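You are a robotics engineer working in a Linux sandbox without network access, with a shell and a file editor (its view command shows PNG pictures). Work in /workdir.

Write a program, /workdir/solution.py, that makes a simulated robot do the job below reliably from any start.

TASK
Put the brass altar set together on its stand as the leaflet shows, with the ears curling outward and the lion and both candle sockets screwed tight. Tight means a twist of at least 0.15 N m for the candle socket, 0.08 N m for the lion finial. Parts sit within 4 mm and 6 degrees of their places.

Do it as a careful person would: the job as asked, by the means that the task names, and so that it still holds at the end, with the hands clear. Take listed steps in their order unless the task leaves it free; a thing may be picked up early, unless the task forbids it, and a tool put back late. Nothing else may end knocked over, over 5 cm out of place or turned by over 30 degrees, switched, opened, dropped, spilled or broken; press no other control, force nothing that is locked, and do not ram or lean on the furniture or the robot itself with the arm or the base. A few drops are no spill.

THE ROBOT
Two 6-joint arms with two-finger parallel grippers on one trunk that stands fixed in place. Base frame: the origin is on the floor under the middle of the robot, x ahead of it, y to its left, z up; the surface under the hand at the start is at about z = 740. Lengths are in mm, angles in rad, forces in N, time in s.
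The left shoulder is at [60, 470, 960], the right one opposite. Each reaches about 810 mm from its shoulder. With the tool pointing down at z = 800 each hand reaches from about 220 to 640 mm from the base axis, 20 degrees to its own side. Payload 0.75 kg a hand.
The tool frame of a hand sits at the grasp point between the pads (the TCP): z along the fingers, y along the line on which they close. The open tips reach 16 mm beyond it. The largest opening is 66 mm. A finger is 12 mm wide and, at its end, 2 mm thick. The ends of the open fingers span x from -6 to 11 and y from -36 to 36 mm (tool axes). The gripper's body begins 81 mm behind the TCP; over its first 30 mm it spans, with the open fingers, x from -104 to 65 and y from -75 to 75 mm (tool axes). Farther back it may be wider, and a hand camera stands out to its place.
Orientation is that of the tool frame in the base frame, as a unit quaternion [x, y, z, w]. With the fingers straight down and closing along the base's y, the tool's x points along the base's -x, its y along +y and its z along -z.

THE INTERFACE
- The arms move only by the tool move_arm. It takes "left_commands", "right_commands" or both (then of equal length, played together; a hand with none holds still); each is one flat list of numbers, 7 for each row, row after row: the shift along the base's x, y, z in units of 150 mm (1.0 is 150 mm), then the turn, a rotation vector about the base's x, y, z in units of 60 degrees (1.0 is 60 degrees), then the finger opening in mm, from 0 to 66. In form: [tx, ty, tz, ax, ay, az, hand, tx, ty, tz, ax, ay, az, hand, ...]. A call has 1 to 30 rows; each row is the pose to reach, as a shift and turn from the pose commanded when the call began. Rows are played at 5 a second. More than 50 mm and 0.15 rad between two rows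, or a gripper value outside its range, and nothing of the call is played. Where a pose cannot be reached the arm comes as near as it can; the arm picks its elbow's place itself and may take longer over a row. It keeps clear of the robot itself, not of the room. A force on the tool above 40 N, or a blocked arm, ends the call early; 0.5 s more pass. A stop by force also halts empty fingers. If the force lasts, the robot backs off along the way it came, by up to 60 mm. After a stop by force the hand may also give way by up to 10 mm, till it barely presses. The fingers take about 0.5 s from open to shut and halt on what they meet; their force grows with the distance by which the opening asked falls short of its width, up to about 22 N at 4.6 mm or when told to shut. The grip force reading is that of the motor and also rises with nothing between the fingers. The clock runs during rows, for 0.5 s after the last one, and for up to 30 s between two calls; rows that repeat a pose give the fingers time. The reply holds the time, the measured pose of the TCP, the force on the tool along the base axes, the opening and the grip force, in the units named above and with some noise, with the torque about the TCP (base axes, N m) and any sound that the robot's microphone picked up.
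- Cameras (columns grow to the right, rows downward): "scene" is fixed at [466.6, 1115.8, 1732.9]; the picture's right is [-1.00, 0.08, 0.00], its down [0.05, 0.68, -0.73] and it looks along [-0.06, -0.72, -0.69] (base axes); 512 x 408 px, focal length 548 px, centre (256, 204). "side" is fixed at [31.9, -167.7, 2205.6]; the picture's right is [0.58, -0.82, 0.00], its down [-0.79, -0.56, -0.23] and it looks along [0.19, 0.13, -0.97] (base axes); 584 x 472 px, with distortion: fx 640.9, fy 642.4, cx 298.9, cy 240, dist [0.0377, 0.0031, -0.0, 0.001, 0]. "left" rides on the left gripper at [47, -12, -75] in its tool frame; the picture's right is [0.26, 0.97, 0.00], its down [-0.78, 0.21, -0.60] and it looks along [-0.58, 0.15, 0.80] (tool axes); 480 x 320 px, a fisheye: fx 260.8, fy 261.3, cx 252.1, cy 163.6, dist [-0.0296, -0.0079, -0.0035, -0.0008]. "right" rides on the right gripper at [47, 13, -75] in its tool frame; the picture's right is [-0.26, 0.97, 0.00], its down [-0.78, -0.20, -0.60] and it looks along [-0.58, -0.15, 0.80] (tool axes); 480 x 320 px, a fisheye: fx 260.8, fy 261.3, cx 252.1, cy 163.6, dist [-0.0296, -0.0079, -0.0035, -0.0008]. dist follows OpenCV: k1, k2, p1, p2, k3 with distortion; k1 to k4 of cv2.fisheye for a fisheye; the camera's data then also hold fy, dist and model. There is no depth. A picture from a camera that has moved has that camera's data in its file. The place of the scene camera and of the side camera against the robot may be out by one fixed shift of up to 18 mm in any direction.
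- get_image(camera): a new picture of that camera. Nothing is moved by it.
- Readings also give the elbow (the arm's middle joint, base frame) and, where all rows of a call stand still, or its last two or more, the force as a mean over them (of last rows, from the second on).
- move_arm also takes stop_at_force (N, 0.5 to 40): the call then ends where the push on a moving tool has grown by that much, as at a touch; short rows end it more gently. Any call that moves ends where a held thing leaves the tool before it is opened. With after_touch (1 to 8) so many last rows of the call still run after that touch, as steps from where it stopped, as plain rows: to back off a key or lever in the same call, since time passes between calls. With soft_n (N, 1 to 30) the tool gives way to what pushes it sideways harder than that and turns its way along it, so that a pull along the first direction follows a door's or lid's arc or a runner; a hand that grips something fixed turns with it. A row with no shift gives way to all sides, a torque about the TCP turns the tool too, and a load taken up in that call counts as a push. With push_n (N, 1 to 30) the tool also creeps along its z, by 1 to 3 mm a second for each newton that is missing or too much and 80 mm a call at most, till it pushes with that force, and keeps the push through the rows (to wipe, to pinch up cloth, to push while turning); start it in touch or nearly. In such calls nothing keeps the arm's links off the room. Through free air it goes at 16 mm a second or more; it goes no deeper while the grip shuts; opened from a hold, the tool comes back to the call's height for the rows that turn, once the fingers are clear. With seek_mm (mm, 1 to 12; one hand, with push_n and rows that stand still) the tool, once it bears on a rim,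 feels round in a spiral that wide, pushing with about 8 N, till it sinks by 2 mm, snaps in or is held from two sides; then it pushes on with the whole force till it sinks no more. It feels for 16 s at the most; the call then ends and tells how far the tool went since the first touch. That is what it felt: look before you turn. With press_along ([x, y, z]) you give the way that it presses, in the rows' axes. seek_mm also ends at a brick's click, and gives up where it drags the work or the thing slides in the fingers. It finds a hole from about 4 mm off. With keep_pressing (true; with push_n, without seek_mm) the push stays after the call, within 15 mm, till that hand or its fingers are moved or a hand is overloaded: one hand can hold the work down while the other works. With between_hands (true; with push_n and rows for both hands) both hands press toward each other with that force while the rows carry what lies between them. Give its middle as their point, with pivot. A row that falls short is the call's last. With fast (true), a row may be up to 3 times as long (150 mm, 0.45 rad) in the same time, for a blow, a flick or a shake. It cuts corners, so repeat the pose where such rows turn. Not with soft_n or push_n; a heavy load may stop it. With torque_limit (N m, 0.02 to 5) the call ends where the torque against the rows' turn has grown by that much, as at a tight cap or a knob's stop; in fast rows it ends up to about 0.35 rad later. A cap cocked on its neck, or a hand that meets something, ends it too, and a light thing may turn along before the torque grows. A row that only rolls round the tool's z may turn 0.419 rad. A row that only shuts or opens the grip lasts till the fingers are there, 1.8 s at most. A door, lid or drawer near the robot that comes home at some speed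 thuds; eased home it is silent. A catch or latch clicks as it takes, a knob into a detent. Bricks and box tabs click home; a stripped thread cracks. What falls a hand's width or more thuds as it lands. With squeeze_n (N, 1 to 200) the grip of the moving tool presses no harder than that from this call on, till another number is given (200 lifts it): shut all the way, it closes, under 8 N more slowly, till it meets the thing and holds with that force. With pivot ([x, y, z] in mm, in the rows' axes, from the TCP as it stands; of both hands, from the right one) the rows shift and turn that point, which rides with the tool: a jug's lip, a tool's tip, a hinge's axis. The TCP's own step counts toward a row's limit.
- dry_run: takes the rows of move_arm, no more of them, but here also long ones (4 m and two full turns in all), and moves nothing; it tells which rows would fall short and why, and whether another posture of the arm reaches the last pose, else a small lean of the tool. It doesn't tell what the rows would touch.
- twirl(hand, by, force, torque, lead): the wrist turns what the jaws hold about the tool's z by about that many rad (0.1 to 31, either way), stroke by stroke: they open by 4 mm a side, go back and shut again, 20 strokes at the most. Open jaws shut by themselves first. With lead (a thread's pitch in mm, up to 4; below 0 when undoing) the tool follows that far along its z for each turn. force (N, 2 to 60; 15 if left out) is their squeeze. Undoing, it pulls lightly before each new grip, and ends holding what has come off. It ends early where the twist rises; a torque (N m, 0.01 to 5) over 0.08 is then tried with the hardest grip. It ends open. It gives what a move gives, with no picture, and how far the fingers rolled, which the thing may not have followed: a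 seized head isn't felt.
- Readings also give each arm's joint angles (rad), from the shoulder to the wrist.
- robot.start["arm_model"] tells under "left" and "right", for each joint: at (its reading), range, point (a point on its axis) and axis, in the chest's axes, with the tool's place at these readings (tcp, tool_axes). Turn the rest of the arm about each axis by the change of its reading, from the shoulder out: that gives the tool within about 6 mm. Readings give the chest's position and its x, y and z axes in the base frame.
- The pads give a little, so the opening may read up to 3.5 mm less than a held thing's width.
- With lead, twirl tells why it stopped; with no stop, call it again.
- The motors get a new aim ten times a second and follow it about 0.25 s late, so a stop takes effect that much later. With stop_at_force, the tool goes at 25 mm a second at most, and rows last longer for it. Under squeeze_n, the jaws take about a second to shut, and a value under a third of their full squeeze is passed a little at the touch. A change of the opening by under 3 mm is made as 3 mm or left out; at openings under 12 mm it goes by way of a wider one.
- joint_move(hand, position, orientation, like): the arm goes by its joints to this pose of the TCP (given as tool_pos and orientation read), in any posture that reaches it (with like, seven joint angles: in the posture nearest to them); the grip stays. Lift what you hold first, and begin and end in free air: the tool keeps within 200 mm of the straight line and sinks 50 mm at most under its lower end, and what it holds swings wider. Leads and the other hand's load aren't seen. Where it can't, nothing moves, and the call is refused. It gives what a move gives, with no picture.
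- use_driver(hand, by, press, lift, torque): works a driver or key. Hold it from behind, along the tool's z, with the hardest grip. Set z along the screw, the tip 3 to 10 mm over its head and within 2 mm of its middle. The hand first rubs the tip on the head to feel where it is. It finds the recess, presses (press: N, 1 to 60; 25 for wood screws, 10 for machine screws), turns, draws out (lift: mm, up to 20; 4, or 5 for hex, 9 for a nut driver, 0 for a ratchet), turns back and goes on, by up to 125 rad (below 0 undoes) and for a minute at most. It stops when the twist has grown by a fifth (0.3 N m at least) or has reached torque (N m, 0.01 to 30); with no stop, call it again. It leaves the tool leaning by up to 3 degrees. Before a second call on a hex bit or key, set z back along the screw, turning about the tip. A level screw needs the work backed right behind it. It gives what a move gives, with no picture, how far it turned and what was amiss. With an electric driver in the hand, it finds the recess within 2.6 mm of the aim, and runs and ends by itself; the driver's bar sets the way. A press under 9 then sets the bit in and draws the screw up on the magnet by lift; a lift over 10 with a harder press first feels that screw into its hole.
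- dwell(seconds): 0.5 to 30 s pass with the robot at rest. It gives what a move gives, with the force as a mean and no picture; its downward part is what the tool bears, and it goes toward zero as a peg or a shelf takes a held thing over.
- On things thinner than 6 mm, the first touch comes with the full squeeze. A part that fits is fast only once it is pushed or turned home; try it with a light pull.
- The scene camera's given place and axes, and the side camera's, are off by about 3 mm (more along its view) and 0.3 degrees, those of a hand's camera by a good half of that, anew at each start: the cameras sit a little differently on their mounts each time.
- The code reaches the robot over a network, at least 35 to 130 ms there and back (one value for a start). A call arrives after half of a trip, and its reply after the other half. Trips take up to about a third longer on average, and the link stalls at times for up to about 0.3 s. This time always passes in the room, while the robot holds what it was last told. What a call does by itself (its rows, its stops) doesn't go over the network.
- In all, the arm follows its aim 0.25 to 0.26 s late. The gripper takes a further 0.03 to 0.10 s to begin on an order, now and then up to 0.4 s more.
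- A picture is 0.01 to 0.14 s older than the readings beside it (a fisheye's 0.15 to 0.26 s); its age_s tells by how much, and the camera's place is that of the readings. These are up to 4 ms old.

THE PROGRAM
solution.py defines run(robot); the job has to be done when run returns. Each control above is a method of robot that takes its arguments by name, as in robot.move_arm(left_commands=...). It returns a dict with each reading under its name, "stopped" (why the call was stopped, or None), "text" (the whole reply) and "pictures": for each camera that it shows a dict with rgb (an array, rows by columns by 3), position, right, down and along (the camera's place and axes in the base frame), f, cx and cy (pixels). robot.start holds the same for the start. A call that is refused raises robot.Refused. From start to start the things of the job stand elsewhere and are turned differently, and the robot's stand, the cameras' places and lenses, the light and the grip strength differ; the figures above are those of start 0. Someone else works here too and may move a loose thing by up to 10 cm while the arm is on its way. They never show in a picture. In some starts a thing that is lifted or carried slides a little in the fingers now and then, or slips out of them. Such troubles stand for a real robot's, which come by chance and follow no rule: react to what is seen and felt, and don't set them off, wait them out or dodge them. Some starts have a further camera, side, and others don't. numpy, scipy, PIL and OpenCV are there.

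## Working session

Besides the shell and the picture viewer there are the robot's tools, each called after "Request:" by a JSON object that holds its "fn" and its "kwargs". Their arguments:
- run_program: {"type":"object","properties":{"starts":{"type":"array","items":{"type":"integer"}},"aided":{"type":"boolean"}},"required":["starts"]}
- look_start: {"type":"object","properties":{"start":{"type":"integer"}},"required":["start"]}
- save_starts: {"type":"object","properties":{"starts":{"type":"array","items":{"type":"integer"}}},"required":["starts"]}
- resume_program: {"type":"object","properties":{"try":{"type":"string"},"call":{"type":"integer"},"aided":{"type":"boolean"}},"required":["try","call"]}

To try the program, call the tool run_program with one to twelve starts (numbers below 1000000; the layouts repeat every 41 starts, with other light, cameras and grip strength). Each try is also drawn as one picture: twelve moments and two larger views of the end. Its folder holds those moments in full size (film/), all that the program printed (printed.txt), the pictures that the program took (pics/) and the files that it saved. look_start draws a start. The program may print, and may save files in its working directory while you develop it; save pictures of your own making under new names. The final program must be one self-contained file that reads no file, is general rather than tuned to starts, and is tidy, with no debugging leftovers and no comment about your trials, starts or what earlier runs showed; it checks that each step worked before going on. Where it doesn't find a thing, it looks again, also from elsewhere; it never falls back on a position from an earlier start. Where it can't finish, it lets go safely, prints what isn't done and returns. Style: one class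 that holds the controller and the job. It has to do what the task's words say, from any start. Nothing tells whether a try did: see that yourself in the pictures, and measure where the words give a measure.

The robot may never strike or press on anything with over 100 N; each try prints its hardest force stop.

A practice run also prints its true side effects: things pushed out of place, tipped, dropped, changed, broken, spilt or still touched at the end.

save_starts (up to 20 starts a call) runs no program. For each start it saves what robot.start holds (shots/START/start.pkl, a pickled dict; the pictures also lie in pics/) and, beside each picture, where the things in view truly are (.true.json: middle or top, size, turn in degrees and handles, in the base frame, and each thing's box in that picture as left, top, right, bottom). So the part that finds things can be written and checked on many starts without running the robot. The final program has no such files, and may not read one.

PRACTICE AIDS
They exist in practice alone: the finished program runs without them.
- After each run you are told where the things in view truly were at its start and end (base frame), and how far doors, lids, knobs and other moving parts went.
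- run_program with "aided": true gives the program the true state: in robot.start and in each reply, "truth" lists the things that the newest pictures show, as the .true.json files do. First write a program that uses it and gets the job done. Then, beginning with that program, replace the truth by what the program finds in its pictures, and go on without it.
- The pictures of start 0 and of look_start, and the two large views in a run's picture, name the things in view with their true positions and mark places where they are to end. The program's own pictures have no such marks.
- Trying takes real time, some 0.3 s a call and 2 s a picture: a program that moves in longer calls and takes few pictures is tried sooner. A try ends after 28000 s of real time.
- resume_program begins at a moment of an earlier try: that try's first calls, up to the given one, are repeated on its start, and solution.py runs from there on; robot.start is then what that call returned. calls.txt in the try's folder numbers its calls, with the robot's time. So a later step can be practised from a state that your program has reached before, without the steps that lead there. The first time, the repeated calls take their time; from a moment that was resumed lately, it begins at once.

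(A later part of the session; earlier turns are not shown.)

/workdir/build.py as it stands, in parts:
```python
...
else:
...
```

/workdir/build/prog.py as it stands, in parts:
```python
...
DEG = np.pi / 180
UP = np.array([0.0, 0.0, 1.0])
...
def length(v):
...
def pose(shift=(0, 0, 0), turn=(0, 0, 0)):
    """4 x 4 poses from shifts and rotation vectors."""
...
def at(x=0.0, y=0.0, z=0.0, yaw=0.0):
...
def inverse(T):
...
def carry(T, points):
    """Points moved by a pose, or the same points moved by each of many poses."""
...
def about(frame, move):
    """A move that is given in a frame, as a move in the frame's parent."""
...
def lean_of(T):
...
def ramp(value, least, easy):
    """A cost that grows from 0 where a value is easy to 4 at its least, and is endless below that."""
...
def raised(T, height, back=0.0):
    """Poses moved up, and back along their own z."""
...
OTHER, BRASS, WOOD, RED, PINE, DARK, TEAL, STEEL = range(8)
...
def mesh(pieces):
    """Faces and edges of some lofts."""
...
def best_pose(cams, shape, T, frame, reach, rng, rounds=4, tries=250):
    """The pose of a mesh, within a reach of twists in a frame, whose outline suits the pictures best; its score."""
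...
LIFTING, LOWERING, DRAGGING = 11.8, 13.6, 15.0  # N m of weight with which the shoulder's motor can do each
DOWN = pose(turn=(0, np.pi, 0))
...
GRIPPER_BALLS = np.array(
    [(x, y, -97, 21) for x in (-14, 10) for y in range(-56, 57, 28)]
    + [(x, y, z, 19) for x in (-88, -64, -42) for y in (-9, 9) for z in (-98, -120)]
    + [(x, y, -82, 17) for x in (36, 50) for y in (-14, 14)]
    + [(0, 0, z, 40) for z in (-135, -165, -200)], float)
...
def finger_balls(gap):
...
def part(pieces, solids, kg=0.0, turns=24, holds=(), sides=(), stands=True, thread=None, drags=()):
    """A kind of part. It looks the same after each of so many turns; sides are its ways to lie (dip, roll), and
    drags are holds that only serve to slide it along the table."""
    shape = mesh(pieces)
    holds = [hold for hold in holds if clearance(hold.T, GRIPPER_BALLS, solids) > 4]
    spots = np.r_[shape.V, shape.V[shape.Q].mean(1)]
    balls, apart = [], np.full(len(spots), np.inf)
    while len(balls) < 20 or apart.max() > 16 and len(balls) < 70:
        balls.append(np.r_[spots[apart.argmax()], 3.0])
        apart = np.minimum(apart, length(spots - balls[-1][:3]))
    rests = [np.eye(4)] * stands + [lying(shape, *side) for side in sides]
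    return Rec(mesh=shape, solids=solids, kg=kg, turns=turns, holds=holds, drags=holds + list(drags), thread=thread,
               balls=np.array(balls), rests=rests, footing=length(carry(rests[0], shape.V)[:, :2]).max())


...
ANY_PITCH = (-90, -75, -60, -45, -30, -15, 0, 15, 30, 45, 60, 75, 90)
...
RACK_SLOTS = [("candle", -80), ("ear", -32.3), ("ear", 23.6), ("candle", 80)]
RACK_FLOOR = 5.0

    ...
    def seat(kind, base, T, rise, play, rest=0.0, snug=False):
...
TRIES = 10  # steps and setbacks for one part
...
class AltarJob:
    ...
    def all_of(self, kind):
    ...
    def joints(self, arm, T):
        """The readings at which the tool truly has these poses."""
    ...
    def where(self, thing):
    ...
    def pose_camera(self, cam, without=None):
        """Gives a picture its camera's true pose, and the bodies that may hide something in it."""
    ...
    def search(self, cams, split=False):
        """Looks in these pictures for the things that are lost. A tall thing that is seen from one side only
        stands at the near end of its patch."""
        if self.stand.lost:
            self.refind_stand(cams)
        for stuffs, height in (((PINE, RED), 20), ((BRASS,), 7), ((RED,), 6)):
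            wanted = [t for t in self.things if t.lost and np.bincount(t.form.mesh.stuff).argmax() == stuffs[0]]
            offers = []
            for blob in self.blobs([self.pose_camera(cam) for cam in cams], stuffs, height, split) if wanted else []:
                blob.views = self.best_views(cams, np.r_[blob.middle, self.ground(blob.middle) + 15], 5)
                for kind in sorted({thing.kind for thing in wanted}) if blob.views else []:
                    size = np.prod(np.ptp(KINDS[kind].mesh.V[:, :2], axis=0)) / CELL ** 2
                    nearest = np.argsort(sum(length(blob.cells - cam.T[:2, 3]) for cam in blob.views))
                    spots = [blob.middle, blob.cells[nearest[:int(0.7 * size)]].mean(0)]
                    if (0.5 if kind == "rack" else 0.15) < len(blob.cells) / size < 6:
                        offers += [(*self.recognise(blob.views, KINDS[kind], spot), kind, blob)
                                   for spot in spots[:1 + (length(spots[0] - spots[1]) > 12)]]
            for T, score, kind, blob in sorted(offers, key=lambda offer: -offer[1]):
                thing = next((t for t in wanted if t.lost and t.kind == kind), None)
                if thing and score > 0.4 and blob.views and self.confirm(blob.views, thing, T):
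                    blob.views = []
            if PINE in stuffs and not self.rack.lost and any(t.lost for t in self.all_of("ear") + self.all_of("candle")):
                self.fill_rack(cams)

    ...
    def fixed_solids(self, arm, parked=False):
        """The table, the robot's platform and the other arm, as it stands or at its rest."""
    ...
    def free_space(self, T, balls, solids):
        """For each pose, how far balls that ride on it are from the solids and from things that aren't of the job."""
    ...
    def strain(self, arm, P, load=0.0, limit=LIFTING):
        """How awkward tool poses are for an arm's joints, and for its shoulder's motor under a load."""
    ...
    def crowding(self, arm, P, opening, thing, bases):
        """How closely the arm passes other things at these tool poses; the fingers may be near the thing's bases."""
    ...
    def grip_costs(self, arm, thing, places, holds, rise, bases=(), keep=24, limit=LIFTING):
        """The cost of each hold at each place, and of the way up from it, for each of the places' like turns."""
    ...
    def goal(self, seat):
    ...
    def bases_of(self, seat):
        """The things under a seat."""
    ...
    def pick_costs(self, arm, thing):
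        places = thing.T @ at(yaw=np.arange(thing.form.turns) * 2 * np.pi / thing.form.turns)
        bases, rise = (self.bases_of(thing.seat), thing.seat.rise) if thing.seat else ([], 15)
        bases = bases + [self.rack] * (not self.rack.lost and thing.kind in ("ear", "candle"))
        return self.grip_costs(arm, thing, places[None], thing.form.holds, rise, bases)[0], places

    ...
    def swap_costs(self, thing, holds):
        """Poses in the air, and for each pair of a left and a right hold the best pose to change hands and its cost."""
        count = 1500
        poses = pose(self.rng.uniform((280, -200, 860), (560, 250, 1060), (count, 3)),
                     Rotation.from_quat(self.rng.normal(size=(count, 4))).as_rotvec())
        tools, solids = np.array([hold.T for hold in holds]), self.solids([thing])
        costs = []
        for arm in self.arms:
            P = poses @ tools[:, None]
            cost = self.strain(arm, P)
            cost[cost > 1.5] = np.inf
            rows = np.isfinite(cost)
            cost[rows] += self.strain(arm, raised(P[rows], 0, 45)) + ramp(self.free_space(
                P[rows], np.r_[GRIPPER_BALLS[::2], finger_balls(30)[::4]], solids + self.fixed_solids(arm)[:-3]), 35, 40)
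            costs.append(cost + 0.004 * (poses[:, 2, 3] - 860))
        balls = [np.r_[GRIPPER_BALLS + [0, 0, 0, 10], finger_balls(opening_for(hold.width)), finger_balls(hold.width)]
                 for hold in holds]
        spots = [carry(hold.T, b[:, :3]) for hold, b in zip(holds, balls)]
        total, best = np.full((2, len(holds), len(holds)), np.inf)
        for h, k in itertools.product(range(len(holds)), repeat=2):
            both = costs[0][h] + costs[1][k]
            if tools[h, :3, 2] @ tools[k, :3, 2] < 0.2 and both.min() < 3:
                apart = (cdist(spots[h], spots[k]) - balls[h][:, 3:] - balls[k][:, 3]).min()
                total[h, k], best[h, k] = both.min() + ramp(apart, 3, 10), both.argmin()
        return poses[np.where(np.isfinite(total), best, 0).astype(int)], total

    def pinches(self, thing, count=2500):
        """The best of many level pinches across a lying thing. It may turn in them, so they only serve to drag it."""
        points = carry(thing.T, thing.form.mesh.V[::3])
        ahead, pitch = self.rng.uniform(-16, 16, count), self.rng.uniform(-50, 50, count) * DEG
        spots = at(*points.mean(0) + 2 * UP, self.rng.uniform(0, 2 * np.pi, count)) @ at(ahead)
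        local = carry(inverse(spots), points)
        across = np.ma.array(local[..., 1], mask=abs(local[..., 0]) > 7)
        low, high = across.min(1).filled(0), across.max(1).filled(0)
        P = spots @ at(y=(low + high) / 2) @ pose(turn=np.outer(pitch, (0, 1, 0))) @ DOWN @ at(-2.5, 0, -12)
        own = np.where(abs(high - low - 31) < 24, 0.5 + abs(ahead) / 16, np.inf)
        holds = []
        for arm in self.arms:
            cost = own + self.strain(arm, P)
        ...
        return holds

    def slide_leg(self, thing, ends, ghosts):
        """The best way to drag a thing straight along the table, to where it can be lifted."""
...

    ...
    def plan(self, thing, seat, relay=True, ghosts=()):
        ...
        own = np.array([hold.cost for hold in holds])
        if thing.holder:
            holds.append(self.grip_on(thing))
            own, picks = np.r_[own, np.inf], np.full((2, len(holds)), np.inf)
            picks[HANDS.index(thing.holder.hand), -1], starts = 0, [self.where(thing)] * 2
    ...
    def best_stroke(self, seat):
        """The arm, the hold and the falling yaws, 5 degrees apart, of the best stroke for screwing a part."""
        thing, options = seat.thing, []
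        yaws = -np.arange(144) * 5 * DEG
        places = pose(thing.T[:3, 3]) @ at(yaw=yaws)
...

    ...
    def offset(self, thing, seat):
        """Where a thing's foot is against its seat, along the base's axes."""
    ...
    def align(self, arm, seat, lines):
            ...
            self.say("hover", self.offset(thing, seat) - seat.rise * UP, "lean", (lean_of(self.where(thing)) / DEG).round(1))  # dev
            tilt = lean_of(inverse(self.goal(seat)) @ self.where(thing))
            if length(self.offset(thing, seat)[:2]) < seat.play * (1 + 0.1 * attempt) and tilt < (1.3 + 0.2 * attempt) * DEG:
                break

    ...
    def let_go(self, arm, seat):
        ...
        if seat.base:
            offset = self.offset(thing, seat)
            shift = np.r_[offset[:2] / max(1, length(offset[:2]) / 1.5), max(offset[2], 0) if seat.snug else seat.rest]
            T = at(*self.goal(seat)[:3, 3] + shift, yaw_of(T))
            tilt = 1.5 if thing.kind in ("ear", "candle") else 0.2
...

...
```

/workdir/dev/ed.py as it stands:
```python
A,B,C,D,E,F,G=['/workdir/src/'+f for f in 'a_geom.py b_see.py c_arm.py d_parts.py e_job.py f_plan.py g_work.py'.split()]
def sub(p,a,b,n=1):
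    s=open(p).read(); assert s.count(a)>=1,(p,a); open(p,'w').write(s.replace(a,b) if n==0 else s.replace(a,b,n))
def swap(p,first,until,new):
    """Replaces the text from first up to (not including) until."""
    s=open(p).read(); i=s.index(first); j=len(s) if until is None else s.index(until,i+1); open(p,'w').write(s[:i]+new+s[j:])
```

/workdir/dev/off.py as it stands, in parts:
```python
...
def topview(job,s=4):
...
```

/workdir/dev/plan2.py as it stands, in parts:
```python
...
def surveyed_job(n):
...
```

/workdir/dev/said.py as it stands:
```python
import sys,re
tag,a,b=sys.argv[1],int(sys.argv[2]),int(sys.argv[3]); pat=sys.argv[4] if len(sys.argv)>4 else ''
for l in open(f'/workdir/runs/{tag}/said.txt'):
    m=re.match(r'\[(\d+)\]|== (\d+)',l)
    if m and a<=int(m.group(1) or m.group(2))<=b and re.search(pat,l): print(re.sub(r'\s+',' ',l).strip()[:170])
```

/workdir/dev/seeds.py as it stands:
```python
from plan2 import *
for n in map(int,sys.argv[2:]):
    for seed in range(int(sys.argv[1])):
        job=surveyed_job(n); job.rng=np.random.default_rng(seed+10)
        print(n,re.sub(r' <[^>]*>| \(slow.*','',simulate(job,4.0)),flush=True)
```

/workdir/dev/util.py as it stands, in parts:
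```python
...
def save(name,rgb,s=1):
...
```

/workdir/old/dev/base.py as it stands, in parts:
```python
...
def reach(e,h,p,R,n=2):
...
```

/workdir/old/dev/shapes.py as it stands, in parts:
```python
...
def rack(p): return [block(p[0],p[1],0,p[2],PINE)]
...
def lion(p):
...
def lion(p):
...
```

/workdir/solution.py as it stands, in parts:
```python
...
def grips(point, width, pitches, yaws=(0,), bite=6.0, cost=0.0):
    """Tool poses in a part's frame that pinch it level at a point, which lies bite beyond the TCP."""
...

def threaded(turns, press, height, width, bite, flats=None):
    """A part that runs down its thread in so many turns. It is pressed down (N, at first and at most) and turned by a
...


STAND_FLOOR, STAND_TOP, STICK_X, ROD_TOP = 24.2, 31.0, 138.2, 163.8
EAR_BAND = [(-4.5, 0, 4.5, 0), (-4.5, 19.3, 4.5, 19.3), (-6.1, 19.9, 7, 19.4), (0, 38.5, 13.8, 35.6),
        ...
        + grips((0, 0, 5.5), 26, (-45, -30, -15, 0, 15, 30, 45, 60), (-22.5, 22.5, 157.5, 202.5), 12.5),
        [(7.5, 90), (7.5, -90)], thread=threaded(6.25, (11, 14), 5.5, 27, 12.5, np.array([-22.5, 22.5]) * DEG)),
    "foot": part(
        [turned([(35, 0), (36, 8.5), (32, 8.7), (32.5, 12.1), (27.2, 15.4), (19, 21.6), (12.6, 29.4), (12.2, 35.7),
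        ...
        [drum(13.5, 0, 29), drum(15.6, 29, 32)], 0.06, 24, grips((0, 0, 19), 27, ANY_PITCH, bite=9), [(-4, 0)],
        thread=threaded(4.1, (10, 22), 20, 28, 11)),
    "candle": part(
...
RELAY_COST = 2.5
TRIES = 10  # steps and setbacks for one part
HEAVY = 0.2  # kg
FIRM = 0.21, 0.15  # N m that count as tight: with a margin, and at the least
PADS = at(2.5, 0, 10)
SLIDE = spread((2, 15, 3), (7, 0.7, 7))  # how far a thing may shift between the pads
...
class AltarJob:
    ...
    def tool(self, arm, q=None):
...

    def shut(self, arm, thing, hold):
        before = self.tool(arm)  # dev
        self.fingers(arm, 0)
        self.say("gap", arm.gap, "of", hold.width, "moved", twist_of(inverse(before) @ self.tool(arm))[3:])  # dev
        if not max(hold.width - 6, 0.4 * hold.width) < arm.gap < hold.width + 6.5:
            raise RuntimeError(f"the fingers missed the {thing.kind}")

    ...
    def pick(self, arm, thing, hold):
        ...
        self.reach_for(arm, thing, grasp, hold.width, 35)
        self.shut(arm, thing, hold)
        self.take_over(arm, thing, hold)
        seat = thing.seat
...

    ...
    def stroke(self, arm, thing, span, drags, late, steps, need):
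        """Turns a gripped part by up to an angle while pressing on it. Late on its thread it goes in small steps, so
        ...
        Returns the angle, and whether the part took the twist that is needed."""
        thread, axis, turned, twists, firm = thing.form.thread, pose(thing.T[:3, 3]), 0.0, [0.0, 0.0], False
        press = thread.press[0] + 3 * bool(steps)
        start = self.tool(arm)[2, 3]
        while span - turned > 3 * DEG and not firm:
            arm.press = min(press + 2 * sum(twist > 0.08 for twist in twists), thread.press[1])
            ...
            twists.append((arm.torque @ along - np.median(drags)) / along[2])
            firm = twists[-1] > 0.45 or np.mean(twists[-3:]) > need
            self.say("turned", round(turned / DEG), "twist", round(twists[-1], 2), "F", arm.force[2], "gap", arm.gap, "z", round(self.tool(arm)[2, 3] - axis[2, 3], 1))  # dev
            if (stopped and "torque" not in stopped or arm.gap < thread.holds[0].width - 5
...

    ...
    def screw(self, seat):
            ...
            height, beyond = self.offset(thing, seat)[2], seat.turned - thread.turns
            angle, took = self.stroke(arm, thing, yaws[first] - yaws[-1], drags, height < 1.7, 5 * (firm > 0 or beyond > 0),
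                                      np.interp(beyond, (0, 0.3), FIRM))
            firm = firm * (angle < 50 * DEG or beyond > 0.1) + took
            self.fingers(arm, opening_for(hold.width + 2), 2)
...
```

```bash
cd /workdir/dev; export OMP_NUM_THREADS=1; cat > l8.py <<'E'
from plan2 import *
job=surveyed_job(8); lion=job.all_of('lion')[0]
print(lion.T.round(2)); print([(t.kind,t.T[:2,3].round()) for t in job.things if length(t.T[:2,3]-lion.T[:2,3])<260])
for seed in range(3):
  job.rng=np.random.default_rng(seed)
  hs=job.pinches(lion,2500 if seed<2 else 25000)
  for arm in job.arms:
    P=lion.T@np.array([h.T for h in hs]) if hs else None
    if hs:
        st=job.strain(arm,P,0.08); cr=job.crowding(arm,P,62,lion,[]); q=job.joints(arm,P)
        gc=job.grip_costs(arm,lion,lion.T[None,None],hs,-10,limit=DRAGGING)[0,:,0]
        for k in np.argsort(gc+0.001*np.minimum(st+cr,100))[:3]: print(seed,arm.hand,len(hs),round(hs[k].cost,1),hs[k].width,'strain',round(st[k],1),'crowd',round(cr[k],1),'all',round(gc[k],1),np.round(q[k]/DEG),'pitch',round(lean_of(P[k]@DOWN)/DEG))
save('a',topview(job,5))
E
python l8.py; python said.py 025_start30 36 100 | cut -c1-170
```

```text
[[  0.97  -0.03  -0.23 613.43]
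 [ -0.23  -0.12  -0.97  28.25]
 [ -0.     0.99  -0.12 755.1 ]
 [  0.     0.     0.     1.  ]]
[('stand', array([497.,  22.])), ('lion', array([613.,  28.])), ('baluster', array([631., 211.])), ('baluster', array([ 659., -177.])), ('socket', array([388., -43.]))]
1 left 1 1.1 47 strain 1.9 crowd 8.8 all 10.7 [-39.  68.  41.  -1.  32.  -1.] pitch 39
1 right 1 1.1 47 strain inf crowd 8.8 all inf [ 53.  82.  12. -41.  85.  96.] pitch 39
2 left 1 1.2 44 strain 3.1 crowd 7.5 all 10.6 [-41.  68.  40.   9.  34. -16.] pitch 38
2 right 1 1.2 44 strain inf crowd 7.5 all inf [ 53.  82.  12. -41.  80.  90.] pitch 38
== 38 t=63 cpu=30 burner
[38] leg sleeve left cost 3.55 pitch 30.0 width 23 relay
[41] near sleeve 0.97 0.87 moved [ 0. -0.01 0. -0.36 0.55 -0.01]
[43] at 0.95 off [-0.18 0.11 -0.53 0.22 -0.25 -0.61]
[44] gap 24.1 of 23 moved [-0.52 -0.51 0.05]
[46] held 0.91 in hand [ 0.07 -0.19 -0.49 0.42 0.17 -0.38] gap 24.1
[54] hover [-1.02 0.08 2.03] lean 0.3
[56] lowered off [-0.54 0.43 -0.25] lean 0.2 press 0.0 F [-5.95 0.2 4.98] proof 0.88
[59] left off [ 0.03 -0.44 -0.04 -0.57 0.13 0.11] proof 1.05
== 59 t=129 cpu=36 burner
[59] leg lion left cost 10.98 pitch 119.0 width 49 slide
[61] near lion 0.69 0.7 moved [ 0.33 -0.45 0.08 -0.04 0.09 -0.16]
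[63] at 0.39 off [ 0.01 0.16 -0.45 0.65 1.37 -0.79]
[66] gap 28.0 of 49 moved [ 0.36 -1.96 -1.25]
[66] SETBACK the fingers missed the lion
== 68 t=149 cpu=40 burner
[68] leg lion left cost 8.91 pitch 122.0 width 49 slide
[70] near lion -0.06 0.02 moved [ 0. -0.18 0. -0.47 -0.05 -0.37]
[70] lost lion [610. 61.69 755.39]
[70] SETBACK the lion is no longer where it was
== 70 t=154 cpu=43 burner
[78] found lion [618.31 74.98 755.48] lean 98
== 78 t=180 cpu=45 burner
[78] leg lion left cost 9.36 pitch 132.0 width 28 slide
[80] near lion 0.76 0.75 moved [ 0.02 -0.21 -0.21 0.27 0.13 -0.33]
[82] at 0.46 off [-0.14 0.45 -0.27 0.21 -0.43 -0.93]
[85] gap 29.4 of 28 moved [-1.02 1.38 0.75]
[86] slid [ 0.24 0.14 0.13 -0.26 0.65 -0.15] F [ 7.74 -4.6 -2.43] gap 29.4
[90] dragged 0.71 [ 0.2 -13.52 1.76 4.24 0.75 3.93]
== 90 t=208 cpu=48 burner
[90] leg lion left cost 6.95 pitch 126.0 width 30 slide
[92] near lion 0.66 0.8 moved [-0.11 -0.03 -0.4 -0.25 -0.23 0.43]
[94] at 0.61 off [ 0.14 0.07 -0.57 0.56 -0.06 0.72]
[95] gap 31.1 of 30 moved [-0.53 0.43 0.28]
[96] slid [ 0.21 -0.03 -0.2 0.36 0.67 -0.47] F [ 9.71 -6.14 -5.09] gap 31.1
[100] shifted lion -0.04 0.66 [ 0. 0. 17.74 3.49 -11.77 -0. ]
[100] dragged 0.66 [ -0.08 17.57 -2.41 -11.53 -0.07 2.17]
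== 100 t=226 cpu=52 burner
[100] leg lion left cost 7.33 pitch 110.0 width 27.6 relayTraceback (most recent call last):
  File "/workdir/dev/l8.py", line 13, in <module>
    save('a',topview(job,5))
    ~~~~^^^^^^^^^^^^^^^^^^^^
  File "/workdir/dev/util.py", line 11, in save
    cv2.imwrite('/workdir/v/'+name,rgb[...,::-1])
    ~~~~~~~~~~~^^^^^^^^^^^^^^^^^^^^^^^^^^^^^^^^^^
cv2.error: OpenCV(4.12.0) /io/opencv/modules/imgcodecs/src/loadsave.cpp:1051: error: (-2:Unspecified error) could not find a writer for the specified extension in function 'imwrite_'
```

```bash
cd /workdir/dev; export OMP_NUM_THREADS=1; python - <<'E'
from ed import *
swap(F,'    def pinches(self','    def slide_leg(','''    def pinches(self, thing, count=2500, pitches=12):
        """The best of many level pinches across a lying thing. It may turn in them, so they only serve to drag it."""
        points, ahead = carry(thing.T, thing.form.mesh.V[::3]), self.rng.uniform(-16, 16, count)
        spots = at(*points.mean(0) + 2 * UP, self.rng.uniform(0, 2 * np.pi, count)) @ at(ahead)
        local = carry(inverse(spots), points)
        across = np.ma.array(local[..., 1], mask=abs(local[..., 0]) > 7)
        low, high = across.min(1).filled(0), across.max(1).filled(0)
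        tilts = pose(turn=self.rng.uniform(-50, 50, (pitches, count, 1)) * [0, DEG, 0])
        P = (spots @ at(y=(low + high) / 2) @ tilts @ DOWN @ at(-2.5, 0, -12)).reshape(-1, 4, 4)
        widths = np.tile(high - low, pitches)
        own = np.where(abs(widths - 31) < 24, 0.5 + np.tile(abs(ahead), pitches) / 16 + (widths > 38), np.inf)
        holds = []
        for arm in self.arms:
            cost = own + self.strain(arm, P)
            rows = np.flatnonzero(np.isfinite(cost))[:5000]
            cost = cost[rows] + self.crowding(arm, P[rows], 62, thing, [])
            holds += [Rec(T=inverse(thing.T) @ P[k], width=round(widths[k]), cost=own[k])
                      for k in rows[np.argsort(cost)[:min(8, np.isfinite(cost).sum())]]]
        return holds

''')
E
cd ..; python build.py; cd dev; sed -i "s/save('a',/save('a.png',/; s/hs=job.pinches(lion,2500 if seed<2 else 25000)/t0=time.time(); hs=job.pinches(lion); print(time.time()-t0)/" l8.py; python l8.py; (STOP=foot python seeds.py 6 8 > /tmp/a.txt 2>&1 &) ; STOP=foot timeout 560 python seeds.py 3 20 14 > /tmp/b.txt 2>&1; sleep 20; cat /tmp/a.txt /tmp/b.txt
```

```text
2173 lines
[[  0.97  -0.03  -0.23 613.43]
 [ -0.23  -0.12  -0.97  28.25]
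 [ -0.     0.99  -0.12 755.1 ]
 [  0.     0.     0.     1.  ]]
[('stand', array([497.,  22.])), ('lion', array([613.,  28.])), ('baluster', array([631., 211.])), ('baluster', array([ 659., -177.])), ('socket', array([388., -43.]))]
0.14129638671875
0 left 6 2.1 46 strain 2.8 crowd 8.8 all 11.6 [-40.  68.  40.   5.  32. -10.] pitch 39
0 left 6 2.2 47 strain 3.2 crowd 7.5 all 12.0 [-39.  69.  40.  -4.  34.   3.] pitch 38
0 left 6 2.0 46 strain 4.9 crowd 8.7 all 13.6 [-41.  69.  39.   7.  33. -13.] pitch 39
0 right 6 2.0 40 strain 2.3 crowd 8.6 all 10.9 [ 45.  68.  41. -21.  32.  32.] pitch 39
0 right 6 1.7 39 strain 4.1 crowd 7.1 all 11.2 [42. 69. 40. -6. 31.  9.] pitch 38
0 right 6 1.8 44 strain 4.4 crowd 9.4 all 13.8 [ 44.  69.  40. -17.  31.  25.] pitch 39
0.09274721145629883
1 left 8 2.2 45 strain 1.9 crowd 7.5 all 9.1 [-40.  68.  41.   2.  33.  -5.] pitch 38
1 left 8 2.4 41 strain 4.8 crowd 7.0 all 11.8 [-43.  69.  39.  19.  37. -34.] pitch 38
1 left 8 2.3 42 strain 5.0 crowd 7.4 all 12.4 [-43.  69.  39.  17.  36. -30.] pitch 38
1 right 8 1.7 39 strain 3.3 crowd 7.9 all 11.2 [42. 69. 40. -4. 30.  5.] pitch 39
1 right 8 1.7 39 strain 3.9 crowd 7.5 all 11.4 [42. 69. 40. -4. 30.  5.] pitch 38
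1 right 8 1.7 39 strain 4.0 crowd 7.6 all 11.6 [42. 69. 40. -2. 30.  2.] pitch 38
0.08397293090820312
2 left 7 2.5 41 strain 2.8 crowd 9.1 all 10.8 [-43.  68.  40.  20.  36. -35.] pitch 39
2 left 7 2.1 45 strain 4.6 crowd 6.2 all 10.8 [-40.  69.  39.   3.  34.  -8.] pitch 38
2 left 7 2.1 45 strain 4.7 crowd 6.7 all 11.4 [-41.  69.  39.   6.  34. -12.] pitch 38
2 right 7 1.8 39 strain 4.8 crowd 7.8 all 10.4 [43. 69. 39. -9. 32. 12.] pitch 37
2 right 7 1.8 39 strain 4.7 crowd 7.7 all 10.5 [43. 69. 39. -7. 32. 10.] pitch 37
2 right 7 2.1 45 strain inf crowd 6.2 all inf [ 53.  82.  12. -40.  83.  93.] pitch 38
8  lioE>:r-69/w39=16.4 bur>126:l30/w56=4.6 ear~:r-30/w8=6.8 [lio l35:110]
8  lioE>:r-67/w39=16.8 bur>93:l-30/w56=4.6 ear~:r-30/w8=6.9 [lio l35:110]
8  lioE>:r-66/w39=17.3 bur>69:l-30/w56=4.4 ear~:r-30/w8=6.5 [lio l35:110]
8  bur>61:l-30/w56=4.4 lioE>:r-74/w41=20.9 ear~:r-30/w8=6.8 [lio l35:110]
8  lioE>:r-72/w40=16.2 bur>108:l-30/w56=4.5 ear~:r-30/w8=6.8 [lio l35:110]
8  lioE>:l110/w45=16.9 bur>70:l-30/w56=4.4 ear~:r-30/w8=6.5 lio*L:l-110/w28=7.3 [lio l35:110]
20  lioE>:r-72/w33=7.6 balE:l60/w25=6.3 bur>63:l30/w56=4.3 ear~:r-30/w8=6.0 [lio l25:105]
20  lioE>:r-70/w31=9.4 balE:l60/w25=6.3 bur>57:l30/w56=4.7 ear~:r-30/w8=6.1 lio*L:r-50/w28=8.9 [lio l25:105]
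20  lioE>:r-69/w33=7.1 balE:l60/w25=6.2 bur>38:l30/w56=4.5 ear~:r15/w8=6.3 [lio l25:105]
14  lioE>:l127/w37=6.3 lio*L:l90/w28=6.2 [lio l25:135]
14  lioE:r110/w28=6.7 [lio l25:135]
14  lioE>:l123/w37=6.6 lio*L:l-75/w28=6.2 [lio l25:135]
```

```bash
cd /workdir/dev; export OMP_NUM_THREADS=1; python - <<'E'
from ed import *
swap(D,'def threaded(','STAND_FLOOR, STAND_TOP','''def threaded(turns, firm, press, height, width, bite, flats=None, purchase=1.0):
    """A part that runs down its thread in so many turns and is tight at a firm twist (N m, with a margin and at the
    least). It is pressed down (N, at first and at most) and turned by a grip at a height, at best with the fingers on
    flats at these angles. Purchase is the twist that its base takes for each N on it before it turns along."""
    return Rec(turns=turns, firm=firm, press=press, flats=flats, purchase=purchase,
               holds=grips((0, 0, height), width, (0, 8, 15, 25, 35, 45, 55, -8, -15, -25, -35, -45), bite=bite))


''')
sub(D,'''        [(7.5, 90), (7.5, -90)], thread=threaded(6.25, (11, 14), 5.5, 27, 12.5, np.array([-22.5, 22.5]) * DEG)),''',
'''        [(7.5, 90), (7.5, -90)],
        thread=threaded(6.25, (0.21, 0.15), (11, 14), 5.5, 27, 12.5, np.array([-22.5, 22.5]) * DEG)),''')
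sub(D,'thread=threaded(4.1, (10, 22), 20, 28, 11)),','thread=threaded(4.1, (0.25, 0.17), (10, 25), 20, 28, 11, purchase=0.0125)),')
sub(E,'''FIRM = 0.21, 0.15  # N m that count as tight: with a margin, and at the least
''','')
sub(E,'TRIES = 10 ','TRIES = 18 ')
sub(G,'''        thread, axis, turned, twists, firm = thing.form.thread, pose(thing.T[:3, 3]), 0.0, [0.0, 0.0], False
        press = thread.press[0] + 3 * bool(steps)
        start = self.tool(arm)[2, 3]
''','''        thread, axis, start = thing.form.thread, pose(thing.T[:3, 3]), self.tool(arm)[2, 3]
        turned, twists, borne, firm = 0.0, [], [0.0, 0.0], False
        press = thread.press[0] + 3 * bool(steps)
''')
sub(G,'''            firm = twists[-1] > 0.45 or np.mean(twists[-3:]) > need
''','''            borne.append(min(twists[-1], thread.purchase * (arm.force[2] + 8)))
            firm = twists[-1] > 0.45 or np.mean(borne[-3:]) > need
''')
sub(G,'''            angle, took = self.stroke(arm, thing, yaws[first] - yaws[-1], drags, height < 1.7, 5 * (firm > 0 or beyond > 0),
                                      np.interp(beyond, (0, 0.3), FIRM))
''','''            angle, took = self.stroke(arm, thing, yaws[first] - yaws[-1], drags, height < 1.7,
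                                      5 * (firm > 0 or beyond > 0), np.interp(beyond, (0.1, 0.6), thread.firm))
''')
sub(G,'''    def shut(self, arm, thing, hold):
''','''    def shut(self, arm, thing, hold, slack=6.0):
        """Shuts the fingers on a thing, which may turn out thinner than its hold by some slack."""
''')
sub(G,'max(hold.width - 6, 0.4','max(hold.width - slack, 0.4')
sub(G,'''        self.shut(arm, thing, hold)
        start, grasp''','''        self.shut(arm, thing, hold, 25.0 if lean_of(thing.T) > 0.1 else 6.0)
        start, grasp''')
E
cd ..; python build.py final; awk 'length>120{print FILENAME": "FNR": "length}' solution.py; wc solution.py; cat build.py; cat src/b_see.py
```

```text
2149 lines
solution.py: 680: 121
solution.py: 1021: 124
solution.py: 1121: 121
solution.py: 1242: 122
solution.py: 1386: 121
solution.py: 1498: 121
solution.py: 1507: 123
solution.py: 1638: 122
solution.py: 1641: 125
solution.py: 1706: 125
solution.py: 1851: 125
solution.py: 1950: 123
solution.py: 2037: 122
  2149  14993 118789 solution.py
"""build.py [final]: concatenates src into build/prog.py and solution.py (with the dev wrapper unless 'final')."""
import glob, re, sys, os
parts=[re.sub(r'^from [a-z]_\w+ import \*\n','',open(f).read(),flags=re.M).strip('\n') for f in sorted(glob.glob('/workdir/src/[a-z]_*.py'))]
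text=parts[0]
for p in parts[1:]:
    text+=('\n\n' if p.startswith('    ') else '\n\n\n')+p
text+='\n'
os.makedirs('/workdir/build',exist_ok=True)
open('/workdir/build/prog.py','w').write(text)
if 'final' in sys.argv:
    text=''.join(l for l in text.splitlines(True) if not l.rstrip().endswith('# dev'))
    open('/workdir/solution.py','w').write(text)
else:
    extra=open('/workdir/dev/wrap.py').read()
    for a in sys.argv[1:]: extra+='\n'+(open(a).read() if os.path.exists(a) else a)+'\n'
    open('/workdir/solution.py','w').write(text+'\n\n'+extra)
print(len(text.splitlines()),'lines')
from a_geom import *


# ---------------------------------------------------------------- outlines in pictures

def stuff_maps(colour):
    """How much each pixel looks like each stuff, judged by its hue and brightness. Brass passes for pine, too."""
    def step(x):
        return 0.5 + 0.5 * np.tanh(x / 2)

    level, green, bright = np.log(colour + 12), colour[..., 1], colour.max(2)
    red, blue = level[..., 0] - level[..., 1], level[..., 2] - level[..., 1]
    table = (red < -0.12) & (blue > -0.15) & (green > 70)
    cast = np.median(blue[table]) if table.sum() > 2000 else 0.0
    sure = np.clip((bright - 15) / 35, 0.2, 1)  # the hue of a dark pixel is mostly grain
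    red, blue = (red + 1.2 * cast) * sure, (blue - cast) * sure
    yellow = step((-blue - 0.19) / 0.04)
    pine = yellow * step((blue + 0.46) / 0.03) * step((red - 0.07) / 0.025) * step((205 - green) / 8)
    plain = 1 - yellow
    shine = plain * step((green - 238) / 5)
    teal = plain * step((-red - 0.15) / 0.03) * step((bright - 45) / 5)
    crimson = plain * step((red - 0.56) / 0.05)
    dark = (plain - teal) * step((62 - bright) / 5) * step((0.12 - red) / 0.03)
    wood = np.maximum(plain - crimson - dark, 0) * step((red - 0.02) / 0.04) * step((190 - green) / 20)
    maps = {BRASS: yellow - pine + 0.7 * shine, WOOD: wood, RED: crimson, PINE: yellow, DARK: dark, TEAL: teal}
    return np.array([maps.get(stuff, 0 * red) * 255 for stuff in range(8)]).astype(np.uint8)


def read_camera(picture):
    """A hand camera's picture with its lens, its given pose, and what each pixel seems to show."""
    u, _, vt = np.linalg.svd(np.array([picture["right"], picture["down"], picture["along"]], float).T)
    given = pose(picture["position"])
    given[:3, :3] = u @ vt
    colour = cv2.GaussianBlur(np.asarray(picture["rgb"], np.float32), (0, 0), 0.6)
    black = cv2.morphologyEx((colour.max(2) < 5).astype(np.uint8), cv2.MORPH_OPEN, np.ones((5, 5)))
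    return Rec(given=given, f=np.array([picture["f"], picture["fy"]], float), dist=picture["dist"], colour=colour,
               c=np.array([picture["cx"], picture["cy"]], float) - 0.5, stuff=stuff_maps(colour),
               valid=255 * cv2.erode(1 - black, np.ones((7, 7)), borderValue=0))


def sample(image, uv):
    """Bilinear values of an image at an array of pixels."""
    flat = uv.reshape(-1, 2).astype(np.float32)
    count = len(flat)
    flat = np.resize(flat, (count // 1024 + 1, 1024, 2))
    out = cv2.remap(image, flat, None, cv2.INTER_LINEAR, borderMode=cv2.BORDER_REPLICATE)
    return out.reshape(-1, *image.shape[2:])[:count].reshape(uv.shape[:-1] + image.shape[2:])


def stuff_at(cam, stuff, uv):
    """How much the pixels look like the stuff that is named for each."""
    rows = cam.stuff.shape[1]
    spots = np.stack([uv[..., 0], np.clip(uv[..., 1], 0, rows - 1) + rows * np.asarray(stuff)], -1)
    return sample(cam.stuff.reshape(-1, cam.stuff.shape[2]), spots) / 255


def open_at(cam, uv):
    """Whether the pixels are in the picture and show something else than the dark robot."""
    return (sample(cam.valid, uv) == 255) & (stuff_at(cam, DARK, uv) < 0.5)


def some(rows, keep):
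    return Rec(**{key: value[keep] for key, value in vars(rows).items()})


def visible_edges(cam, bodies, wanted, spacing=3.0):
    """The edge points of the wanted bodies that the camera should see, with the stuff on both of their sides."""
    found = []
    for index in wanted:
        m, T = bodies[index]
        middle = carry(T, m.middle)
        far = length(middle)
        if far < m.radius or np.arccos(middle[2] / far) - np.arcsin(m.radius / far) < 1.05:
            e = edge_points(m, T, spacing / cam.f[0])
            e.body, e.X, e.M = np.full(len(e.x), index), carry(T, e.x), e.normal @ T[:3, :3].T
            found.append(vars(e))
    if not found:
        return None
    e = Rec(**{key: np.concatenate([f[key] for f in found]) for key in found[0]})
    e.uv = project(cam, e.X)
    e = some(e, (sample(cam.valid, e.uv) == 255) & (e.X[:, 2] > 5))
    e.size = length(e.X) / cam.f[0]
    depth, behind = first_hit(bodies, unit(e.X + e.M * (e.size * np.where(e.outline, 1.0, 0.2))[:, None]))
    e.outer = np.where(e.outline, behind, e.outer)
    e.step = project(cam, e.X + e.M * e.size[:, None]) - e.uv
    e.marked = (e.inner != e.outer) & (e.inner != STEEL)
    e = some(e, depth > length(e.X) - 1.0)
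    return e if len(e.x) else None


def find_edges(cam, e, reach, lenient):
    """Looks across each edge point for the picture's edges: their offsets in pixels and how well they suit.
    An edge between other colours than were expected still counts by the lenient share."""
    offsets = np.arange(-reach - 2.5, reach + 2.6, 0.5)
    line = e.uv[:, None] + offsets[:, None] * e.step[:, None]
    along = unit(e.step)[:, None, ::-1] * [-1, 1]
    colour = sum(sample(cam.colour, line + k * along) for k in (-1.2, 0, 1.2)) / 3
    own = stuff_at(cam, e.inner[:, None], line)
    change = length(colour[:, 6:-4] - colour[:, 4:-6])
    strength = change / (12 + 0.12 * colour[:, 5:-5].mean(2))
    within, beyond = np.maximum(own[:, :-10], own[:, 2:-8]), np.minimum(own[:, 10:], own[:, 8:-2])
    suits = np.where(e.marked[:, None], np.clip(within - beyond, lenient, 1), max(lenient, 0.4))
    dark = stuff_at(cam, DARK, line)
    suits = suits * np.where(((e.inner != DARK) & (e.outer != DARK))[:, None], 1 - 0.9 * dark[:, 10:], 1)
    score = suits * strength ** 2 / (strength ** 2 + 0.25) * (sample(cam.valid, line[:, 5:-5]) == 255)
    before, here, after = change[:, :-2], change[:, 1:-1], change[:, 2:]
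    score = score[:, 1:-1] * ((here > before) & (here >= after))
    exact = offsets[6:-6] + 0.25 * (before - after) / np.minimum(before - 2 * here + after, -1e-3)
    best = np.argsort(-score, axis=1)[:, :4]
    e.scores = np.take_along_axis(score, best, 1)
    e.offsets = np.where(e.scores > 0, np.take_along_axis(exact, best, 1), 99.0)
    return e


def match(e, moved, sigma):
    """For each edge point, moved by so many pixels, the offset to its edge in the picture and the trust in it."""
    odds = e.scores * np.exp(-0.5 * ((e.offsets - moved[:, None]) / sigma[:, None]) ** 2)
    total = odds.sum(1) + 1e-9
    return (odds * e.offsets).sum(1) / total, (odds * e.scores).sum(1) / (total + 0.12)


def support(cam, shape, T):
    """How well a picture bears out a mesh at a pose: the mean log odds, against chance, that it has its edges there."""
    e = visible_edges(cam, [(shape, inverse(cam.T) @ T)] + cam.bodies, [0], 2.0)
    if e is None:
        return 0.0
    find_edges(cam, e, 8, 0.3)
    near = (e.scores * np.exp(-0.5 * (e.offsets / 0.9) ** 2)).max(1)
    return np.log((near + 0.08) / (0.14 * e.scores.sum(1) + 0.08)).sum() / max(len(near), 30)


def contrast(cam, e, poses, gap):
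    """For poses of a body in the camera's frame: the sum over its outline of its stuff inside less its stuff
    outside, and how many points of the outline are open to view."""
    inside, outside = (project(cam, carry(poses, e.x + e.normal * side)) for side in (-(min(gap, 3.0) + gap) / 2, gap))
    seen = open_at(cam, inside) & (sample(cam.valid, outside) == 255)
    return ((stuff_at(cam, e.inner, inside) - stuff_at(cam, e.inner, outside)) * seen).sum(-1), seen.sum(-1)


def best_pose(cams, shape, T, frame, reach, rng, rounds=4, tries=250):
    """The pose of a mesh, within a reach of twists in a frame, whose outline suits the pictures best; its score."""
    score = 0.0
    for k in range(rounds):
        twists = rng.uniform(-1, 1, (tries, 6)) * reach * 0.45 ** k
        twists[0] = 0
        poses = about(frame, nudge(twists)) @ T
        lever = length(carry(T, shape.middle) - frame[:3, 3]) + shape.radius / 2
        coarse = (reach[:3].max() * lever + reach[3:].max()) * 0.45 ** k / 6
        total, seen, count = 0.0, 0.0, 0
        for cam in cams:
            back = inverse(cam.T)
            e = visible_edges(cam, [(shape, back @ T)] + cam.bodies, [0], 4.0)
            if e is not None and e.marked.sum() > 5:
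                e = some(e, np.flatnonzero(e.marked)[::e.marked.sum() // 70 + 1])
                gain, points = contrast(cam, e, back @ poses, max(coarse, 1.5 * np.median(e.size)))
                total, seen, count = total + gain, seen + points, count + len(e.x)
        if not count:
            return T, 0.0
        scores = total / np.maximum(seen, 0.7 * np.max(seen) + 10)
        T, score = poses[scores.argmax()], scores.max()
        frame = about(frame, nudge(twists[scores.argmax()])) @ frame
    return T, score
```

```bash
cd /workdir; for f in src/*.py; do awk -v f=$f 'length>120 && !/# dev$/{print f":"FNR":"$0}' $f; done
```

```text
src/d_parts.py:136:        grips((0, 0, 52), 16, ANY_PITCH, bite=8) + grips((0, 0, 31), 16, (-105, -90, -75, -60, 60, 75, 90, 105), bite=8),
src/e_job.py:313:            worth = np.minimum(1, (60 + 0.1 * np.bincount(e.body)) / (np.bincount(e.body) + 1))[e.body]  # errors are shared
src/e_job.py:413:            if PINE in stuffs and not self.rack.lost and any(t.lost for t in self.all_of("ear") + self.all_of("candle")):
src/e_job.py:534:        taken = ndimage.binary_opening(ndimage.binary_erosion(table, iterations=3) & covered & (apart > 30), iterations=2)
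src/f_plan.py:138:                P[rows], np.r_[GRIPPER_BALLS[::2], finger_balls(30)[::4]], solids + self.fixed_solids(arm)[:-3]), 35, 40)
src/f_plan.py:250:            costs = self.grip_costs(arm, thing, places[None, :72], thing.form.thread.holds, -10, self.bases_of(seat), 72)
src/f_plan.py:259:                            options.append((30 / (k - first) + 0.35 * limit + 2 * hold.cost, arm, hold, yaws[first:k + 1]))
src/g_work.py:34:        poses = [best_pose([self.pose_camera(cam, thing) for cam in cams], shape, carrier @ start, carrier @ frame, reach,
src/g_work.py:37:        poses += [carrier @ about(frame, pose(turn=(0, side * reach[1], 0))) @ start for side in (-0.5, 0.5) if thing.holder]
src/g_work.py:104:        blobs = self.blobs([self.pose_camera(cam) for cam in cams], (np.bincount(thing.form.mesh.stuff).argmax(),), 7, False)
src/g_work.py:261:            if length(self.offset(thing, seat)[:2]) < seat.play * (1 + 0.1 * attempt) and tilt < (1.3 + 0.2 * attempt) * DEG:
src/g_work.py:362:            if thing.proof > 0.2 and length(offset[:2]) < 3.5 and offset[2] < seat.rest + 3 and lean_of(thing.T) < 5 * DEG:
src/g_work.py:453:            thing.T = raised(thing.T, -min(angle / (2 * np.pi), max(height, 0))) @ at(yaw=-angle * (thing.form.turns < 3))
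```

```bash
cd /workdir/dev; export OMP_NUM_THREADS=1; python - <<'E'
from ed import *
sub(D,'''        grips((0, 0, 52), 16, ANY_PITCH, bite=8) + grips((0, 0, 31), 16, (-105, -90, -75, -60, 60, 75, 90, 105), bite=8),
        [(0, 0)]),''','''        grips((0, 0, 52), 16, ANY_PITCH, bite=8)
        + grips((0, 0, 31), 16, (-105, -90, -75, -60, 60, 75, 90, 105), bite=8), [(0, 0)]),''')
sub(E,'''            worth = np.minimum(1, (60 + 0.1 * np.bincount(e.body)) / (np.bincount(e.body) + 1))[e.body]  # errors are shared
''','''            fellows = np.bincount(e.body)[e.body]
            worth = np.minimum(1, (60 + 0.1 * fellows) / (fellows + 1))  # the points of one body share their errors
''')
sub(E,'''            if PINE in stuffs and not self.rack.lost and any(t.lost for t in self.all_of("ear") + self.all_of("candle")):
''','''            if PINE in stuffs and not self.rack.lost and any(t.lost and t.kind in RACKED for t in self.things):
''')
sub(E,'''        taken = ndimage.binary_opening(ndimage.binary_erosion(table, iterations=3) & covered & (apart > 30), iterations=2)
        taken = ndimage.binary_dilation(taken, iterations=4, mask=covered)
''','''        taken = ndimage.binary_erosion(table, iterations=3) & covered & (apart > 30)
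        taken = ndimage.binary_dilation(ndimage.binary_opening(taken, iterations=2), iterations=4, mask=covered)
''')
sub(D,'''RACK_FLOOR = 5.0''','''RACKED = ("ear", "candle")
RACK_FLOOR = 5.0''')
sub(F,'''(not self.rack.lost and thing.kind in ("ear", "candle"))''','''(not self.rack.lost and thing.kind in RACKED)''')
sub(F,'''            cost[rows] += self.strain(arm, raised(P[rows], 0, 45)) + ramp(self.free_space(
                P[rows], np.r_[GRIPPER_BALLS[::2], finger_balls(30)[::4]], solids + self.fixed_solids(arm)[:-3]), 35, 40)
''','''            space = self.free_space(P[rows], hand, solids + self.fixed_solids(arm)[:-3])
            cost[rows] += self.strain(arm, raised(P[rows], 0, 45)) + ramp(space, 35, 40)
''')
sub(F,'''        costs = []
        for arm in self.arms:
            P = poses @ tools[:, None]''','''        costs, hand = [], np.r_[GRIPPER_BALLS[::2], finger_balls(30)[::4]]
        for arm in self.arms:
            P = poses @ tools[:, None]''')
sub(F,'''        thing, options = seat.thing, []
''','''        thing, holds, options = seat.thing, seat.thing.form.thread.holds, []
''')
sub(F,'''places[None, :72], thing.form.thread.holds, -10, self.bases_of(seat), 72)
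            for hold, cost in zip(thing.form.thread.holds, np.tile''','''places[None, :72], holds, -10, self.bases_of(seat), 72)
            for hold, cost in zip(holds, np.tile''')
sub(F,'''                            options.append((30 / (k - first) + 0.35 * limit + 2 * hold.cost, arm, hold, yaws[first:k + 1]))
''','''                            effort = 30 / (k - first) + 0.35 * limit + 2 * hold.cost
                            options.append((effort, arm, hold, yaws[first:k + 1]))
''')
sub(G,'''        poses = [best_pose([self.pose_camera(cam, thing) for cam in cams], shape, carrier @ start, carrier @ frame, reach,
                           self.rng, 5)[0]]
''','''        views = [self.pose_camera(cam, thing) for cam in cams]
        poses = [best_pose(views, shape, carrier @ start, carrier @ frame, reach, self.rng, 5)[0]]
''')
sub(G,'''        poses += [carrier @ about(frame, pose(turn=(0, side * reach[1], 0))) @ start for side in (-0.5, 0.5) if thing.holder]
''','''        if thing.holder:
            poses += [carrier @ about(frame, pose(turn=(0, side * reach[1], 0))) @ start for side in (-0.5, 0.5)]
''')
sub(G,'''(np.bincount(thing.form.mesh.stuff).argmax(),), 7, False)''','''(thing.form.stuff,), 7, False)''')
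sub(E,'''np.bincount(t.form.mesh.stuff).argmax() == stuffs[0]]''','''t.form.stuff == stuffs[0]]''')
sub(D,'''    return Rec(mesh=shape, solids=solids, kg=kg, turns=turns, holds=holds, drags=holds + list(drags), thread=thread,
               balls=np.array(balls), rests=rests, footing=length(carry(rests[0], shape.V)[:, :2]).max())''',
'''    return Rec(mesh=shape, solids=solids, kg=kg, turns=turns, holds=holds, drags=holds + list(drags), thread=thread,
               balls=np.array(balls), rests=rests, footing=length(carry(rests[0], shape.V)[:, :2]).max(),
               stuff=np.bincount(shape.stuff).argmax())''')
sub(G,'''            tilt = lean_of(inverse(self.goal(seat)) @ self.where(thing))
            if length(self.offset(thing, seat)[:2]) < seat.play * (1 + 0.1 * attempt) and tilt < (1.3 + 0.2 * attempt) * DEG:
''','''            miss, tilt = length(self.offset(thing, seat)[:2]), lean_of(inverse(self.goal(seat)) @ self.where(thing))
            if miss < seat.play * (1 + 0.1 * attempt) and tilt < (1.3 + 0.2 * attempt) * DEG:
''')
sub(G,'''            offset = self.offset(thing, seat)
            if thing.proof > 0.2 and length(offset[:2]) < 3.5 and offset[2] < seat.rest + 3 and lean_of(thing.T) < 5 * DEG:
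''','''            offset, upright = self.offset(thing, seat), lean_of(thing.T) < 5 * DEG
            if thing.proof > 0.2 and upright and length(offset[:2]) < 3.5 and offset[2] < seat.rest + 3:
''')
sub(G,'''            thing.T = raised(thing.T, -min(angle / (2 * np.pi), max(height, 0))) @ at(yaw=-angle * (thing.form.turns < 3))
''','''            thing.T = thing.T @ at(z=-min(angle / (2 * np.pi), max(height, 0)), yaw=-angle * (thing.form.turns < 3))
''')
E
cd ..; python build.py; for f in src/*.py; do awk -v f=$f 'length>120 && !/# dev$/{print f":"FNR":"$0}' $f; done; cat dev/wrap.py | sed -n 1,110p; cd dev; python plan2.py 0 | cut -c1-300
```

```text
2181 lines
import pickle, time, os, sys, traceback, copy
np.set_printoptions(precision=2, suppress=True, linewidth=200)
RESUME, SAID, BEGUN, WALL = None, sys.stdout, time.time(), 7000


def pack(reply):
    r = dict(reply)
    r['pictures'] = {c: {**p, 'rgb': cv2.imencode('.png', np.asarray(p['rgb']))[1]} for c, p in reply.get('pictures', {}).items()}
    return r


class Logged:
    def __init__(s, robot):
        s.robot, s.start, s.Refused, s.count, s.wall = robot, robot.start, robot.Refused, 0, 0.0
        s.f = open('log.pkl', 'wb'); s.truth = {}; s.clock = 0; s.old = {}
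        s.put('start', {}, robot.start)

    def put(s, name, k, r):
        pickle.dump(('call', s.count, name, k, pack(r)), s.f); s.f.flush()
        s.clock = r.get('clock', s.clock)
        if r.get('truth'): s.truth = r['truth']

    def __getattr__(s, name):
        def call(**k):
            t = time.time(); s.count += 1
            if s.count in s.old:
                assert s.old[s.count][0] == name, (s.count, name)
                r = dict(s.old[s.count][2]); r['pictures'] = {c: {**p, 'rgb': cv2.imdecode(p['rgb'], 1)} for c, p in r['pictures'].items()}
                s.put(name, k, r)
                return r
            r = getattr(s.robot, name)(**k); s.wall += time.time() - t
            s.put(name, k, r)
            return r
        return call


class Dev(AltarJob):
    def state(s):
        d = {k: v for k, v in vars(s).items() if k not in ('robot',)}
        forms = [t.form for t in s.things]
        for t in s.things: t.form = None
        b = pickle.dumps(d)
        for t, f in zip(s.things, forms): t.form = f
        return b

    def restore(s, b):
        vars(s).update(pickle.loads(b))
        for t in s.things: t.form = KINDS[t.kind]
        s.stand, s.rack = s.things[:2]
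        for a in s.arms: vars(a).setdefault('misses', 0)
        for seat, new in zip(s.seats, seats_on(s.stand)):
            for k, v in vars(new).items(): vars(seat).setdefault(k, v)
            seat.T = new.T

    def mark(s, tag, *more):
        import zlib
        print(f'== {s.robot.count} t={s.robot.clock:.0f} cpu={time.process_time():.0f} {tag}', file=SAID, flush=True)
        if time.time() - BEGUN > WALL and tag != 'end': raise TimeoutError
        open(f'state_{s.robot.count}.z', 'wb').write(zlib.compress(s.state(), 1))

    def say(s, *a):
        if s.robot.count + 1 in getattr(s.robot, 'old', ()): return
        print(f'[{s.robot.count}]', *a, file=SAID, flush=True)

    def picture(s, arm):
        cam = super().picture(arm); cam.call = s.robot.count
        return cam

    def absorb(s, cam, *a, **k):
        before = [(None if t.lost else inverse(s.pose_camera(cam).T) @ s.where(t)) for t in s.things]
        out = super().absorb(cam, *a, **k)
        if hasattr(s.robot, 'f'):
            pickle.dump(('seen', getattr(cam, 'call', 0), cam.arm.hand, cam.T, [T for _, T in cam.bodies[:4]],
                         [(t.kind, b, inverse(cam.T) @ s.where(t), t.fit, t.holder is not None) for t, b in zip(s.things, before) if not t.lost]), s.robot.f)
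        return out


def run(robot):
    global SAID
    t0, SAID = time.time(), open('said.txt', 'w')
    robot = Logged(robot)
    if RESUME:
        import zlib
        job = Dev.__new__(Dev); job.robot = robot; robot.count = RESUME[1]
        if len(RESUME) > 2:
            with open(f'/workdir/runs/{RESUME[2]}/log.pkl', 'rb') as f:
                while RESUME[3] not in robot.old:
                    r = pickle.load(f)
                    if r[0] == 'call': robot.old[r[1]] = r[2:]
        job.restore(zlib.decompress(open(f'/workdir/runs/{RESUME[0]}/state_{RESUME[1]}.z', 'rb').read()))
    else:
        job = Dev(robot)
    try:
        job.work()
    except Exception:
        print(traceback.format_exc()[-500:])
    job.mark('end')
    print(f'wall {time.time() - t0:.0f} in calls {robot.wall:.0f}')
0  <bur p0 dw56 st0 ln0 sp1> ear:r45/w8=5.5 lio*L:l90/w28=6.4 <foo p15 dw2 st0 ln0 sp0> <foo p15 dw4 st0 ln14 sp1> (slowest 4s) 14s
```

```bash
cd /workdir; cp -r src old/src026
```

```text
(no output)
```

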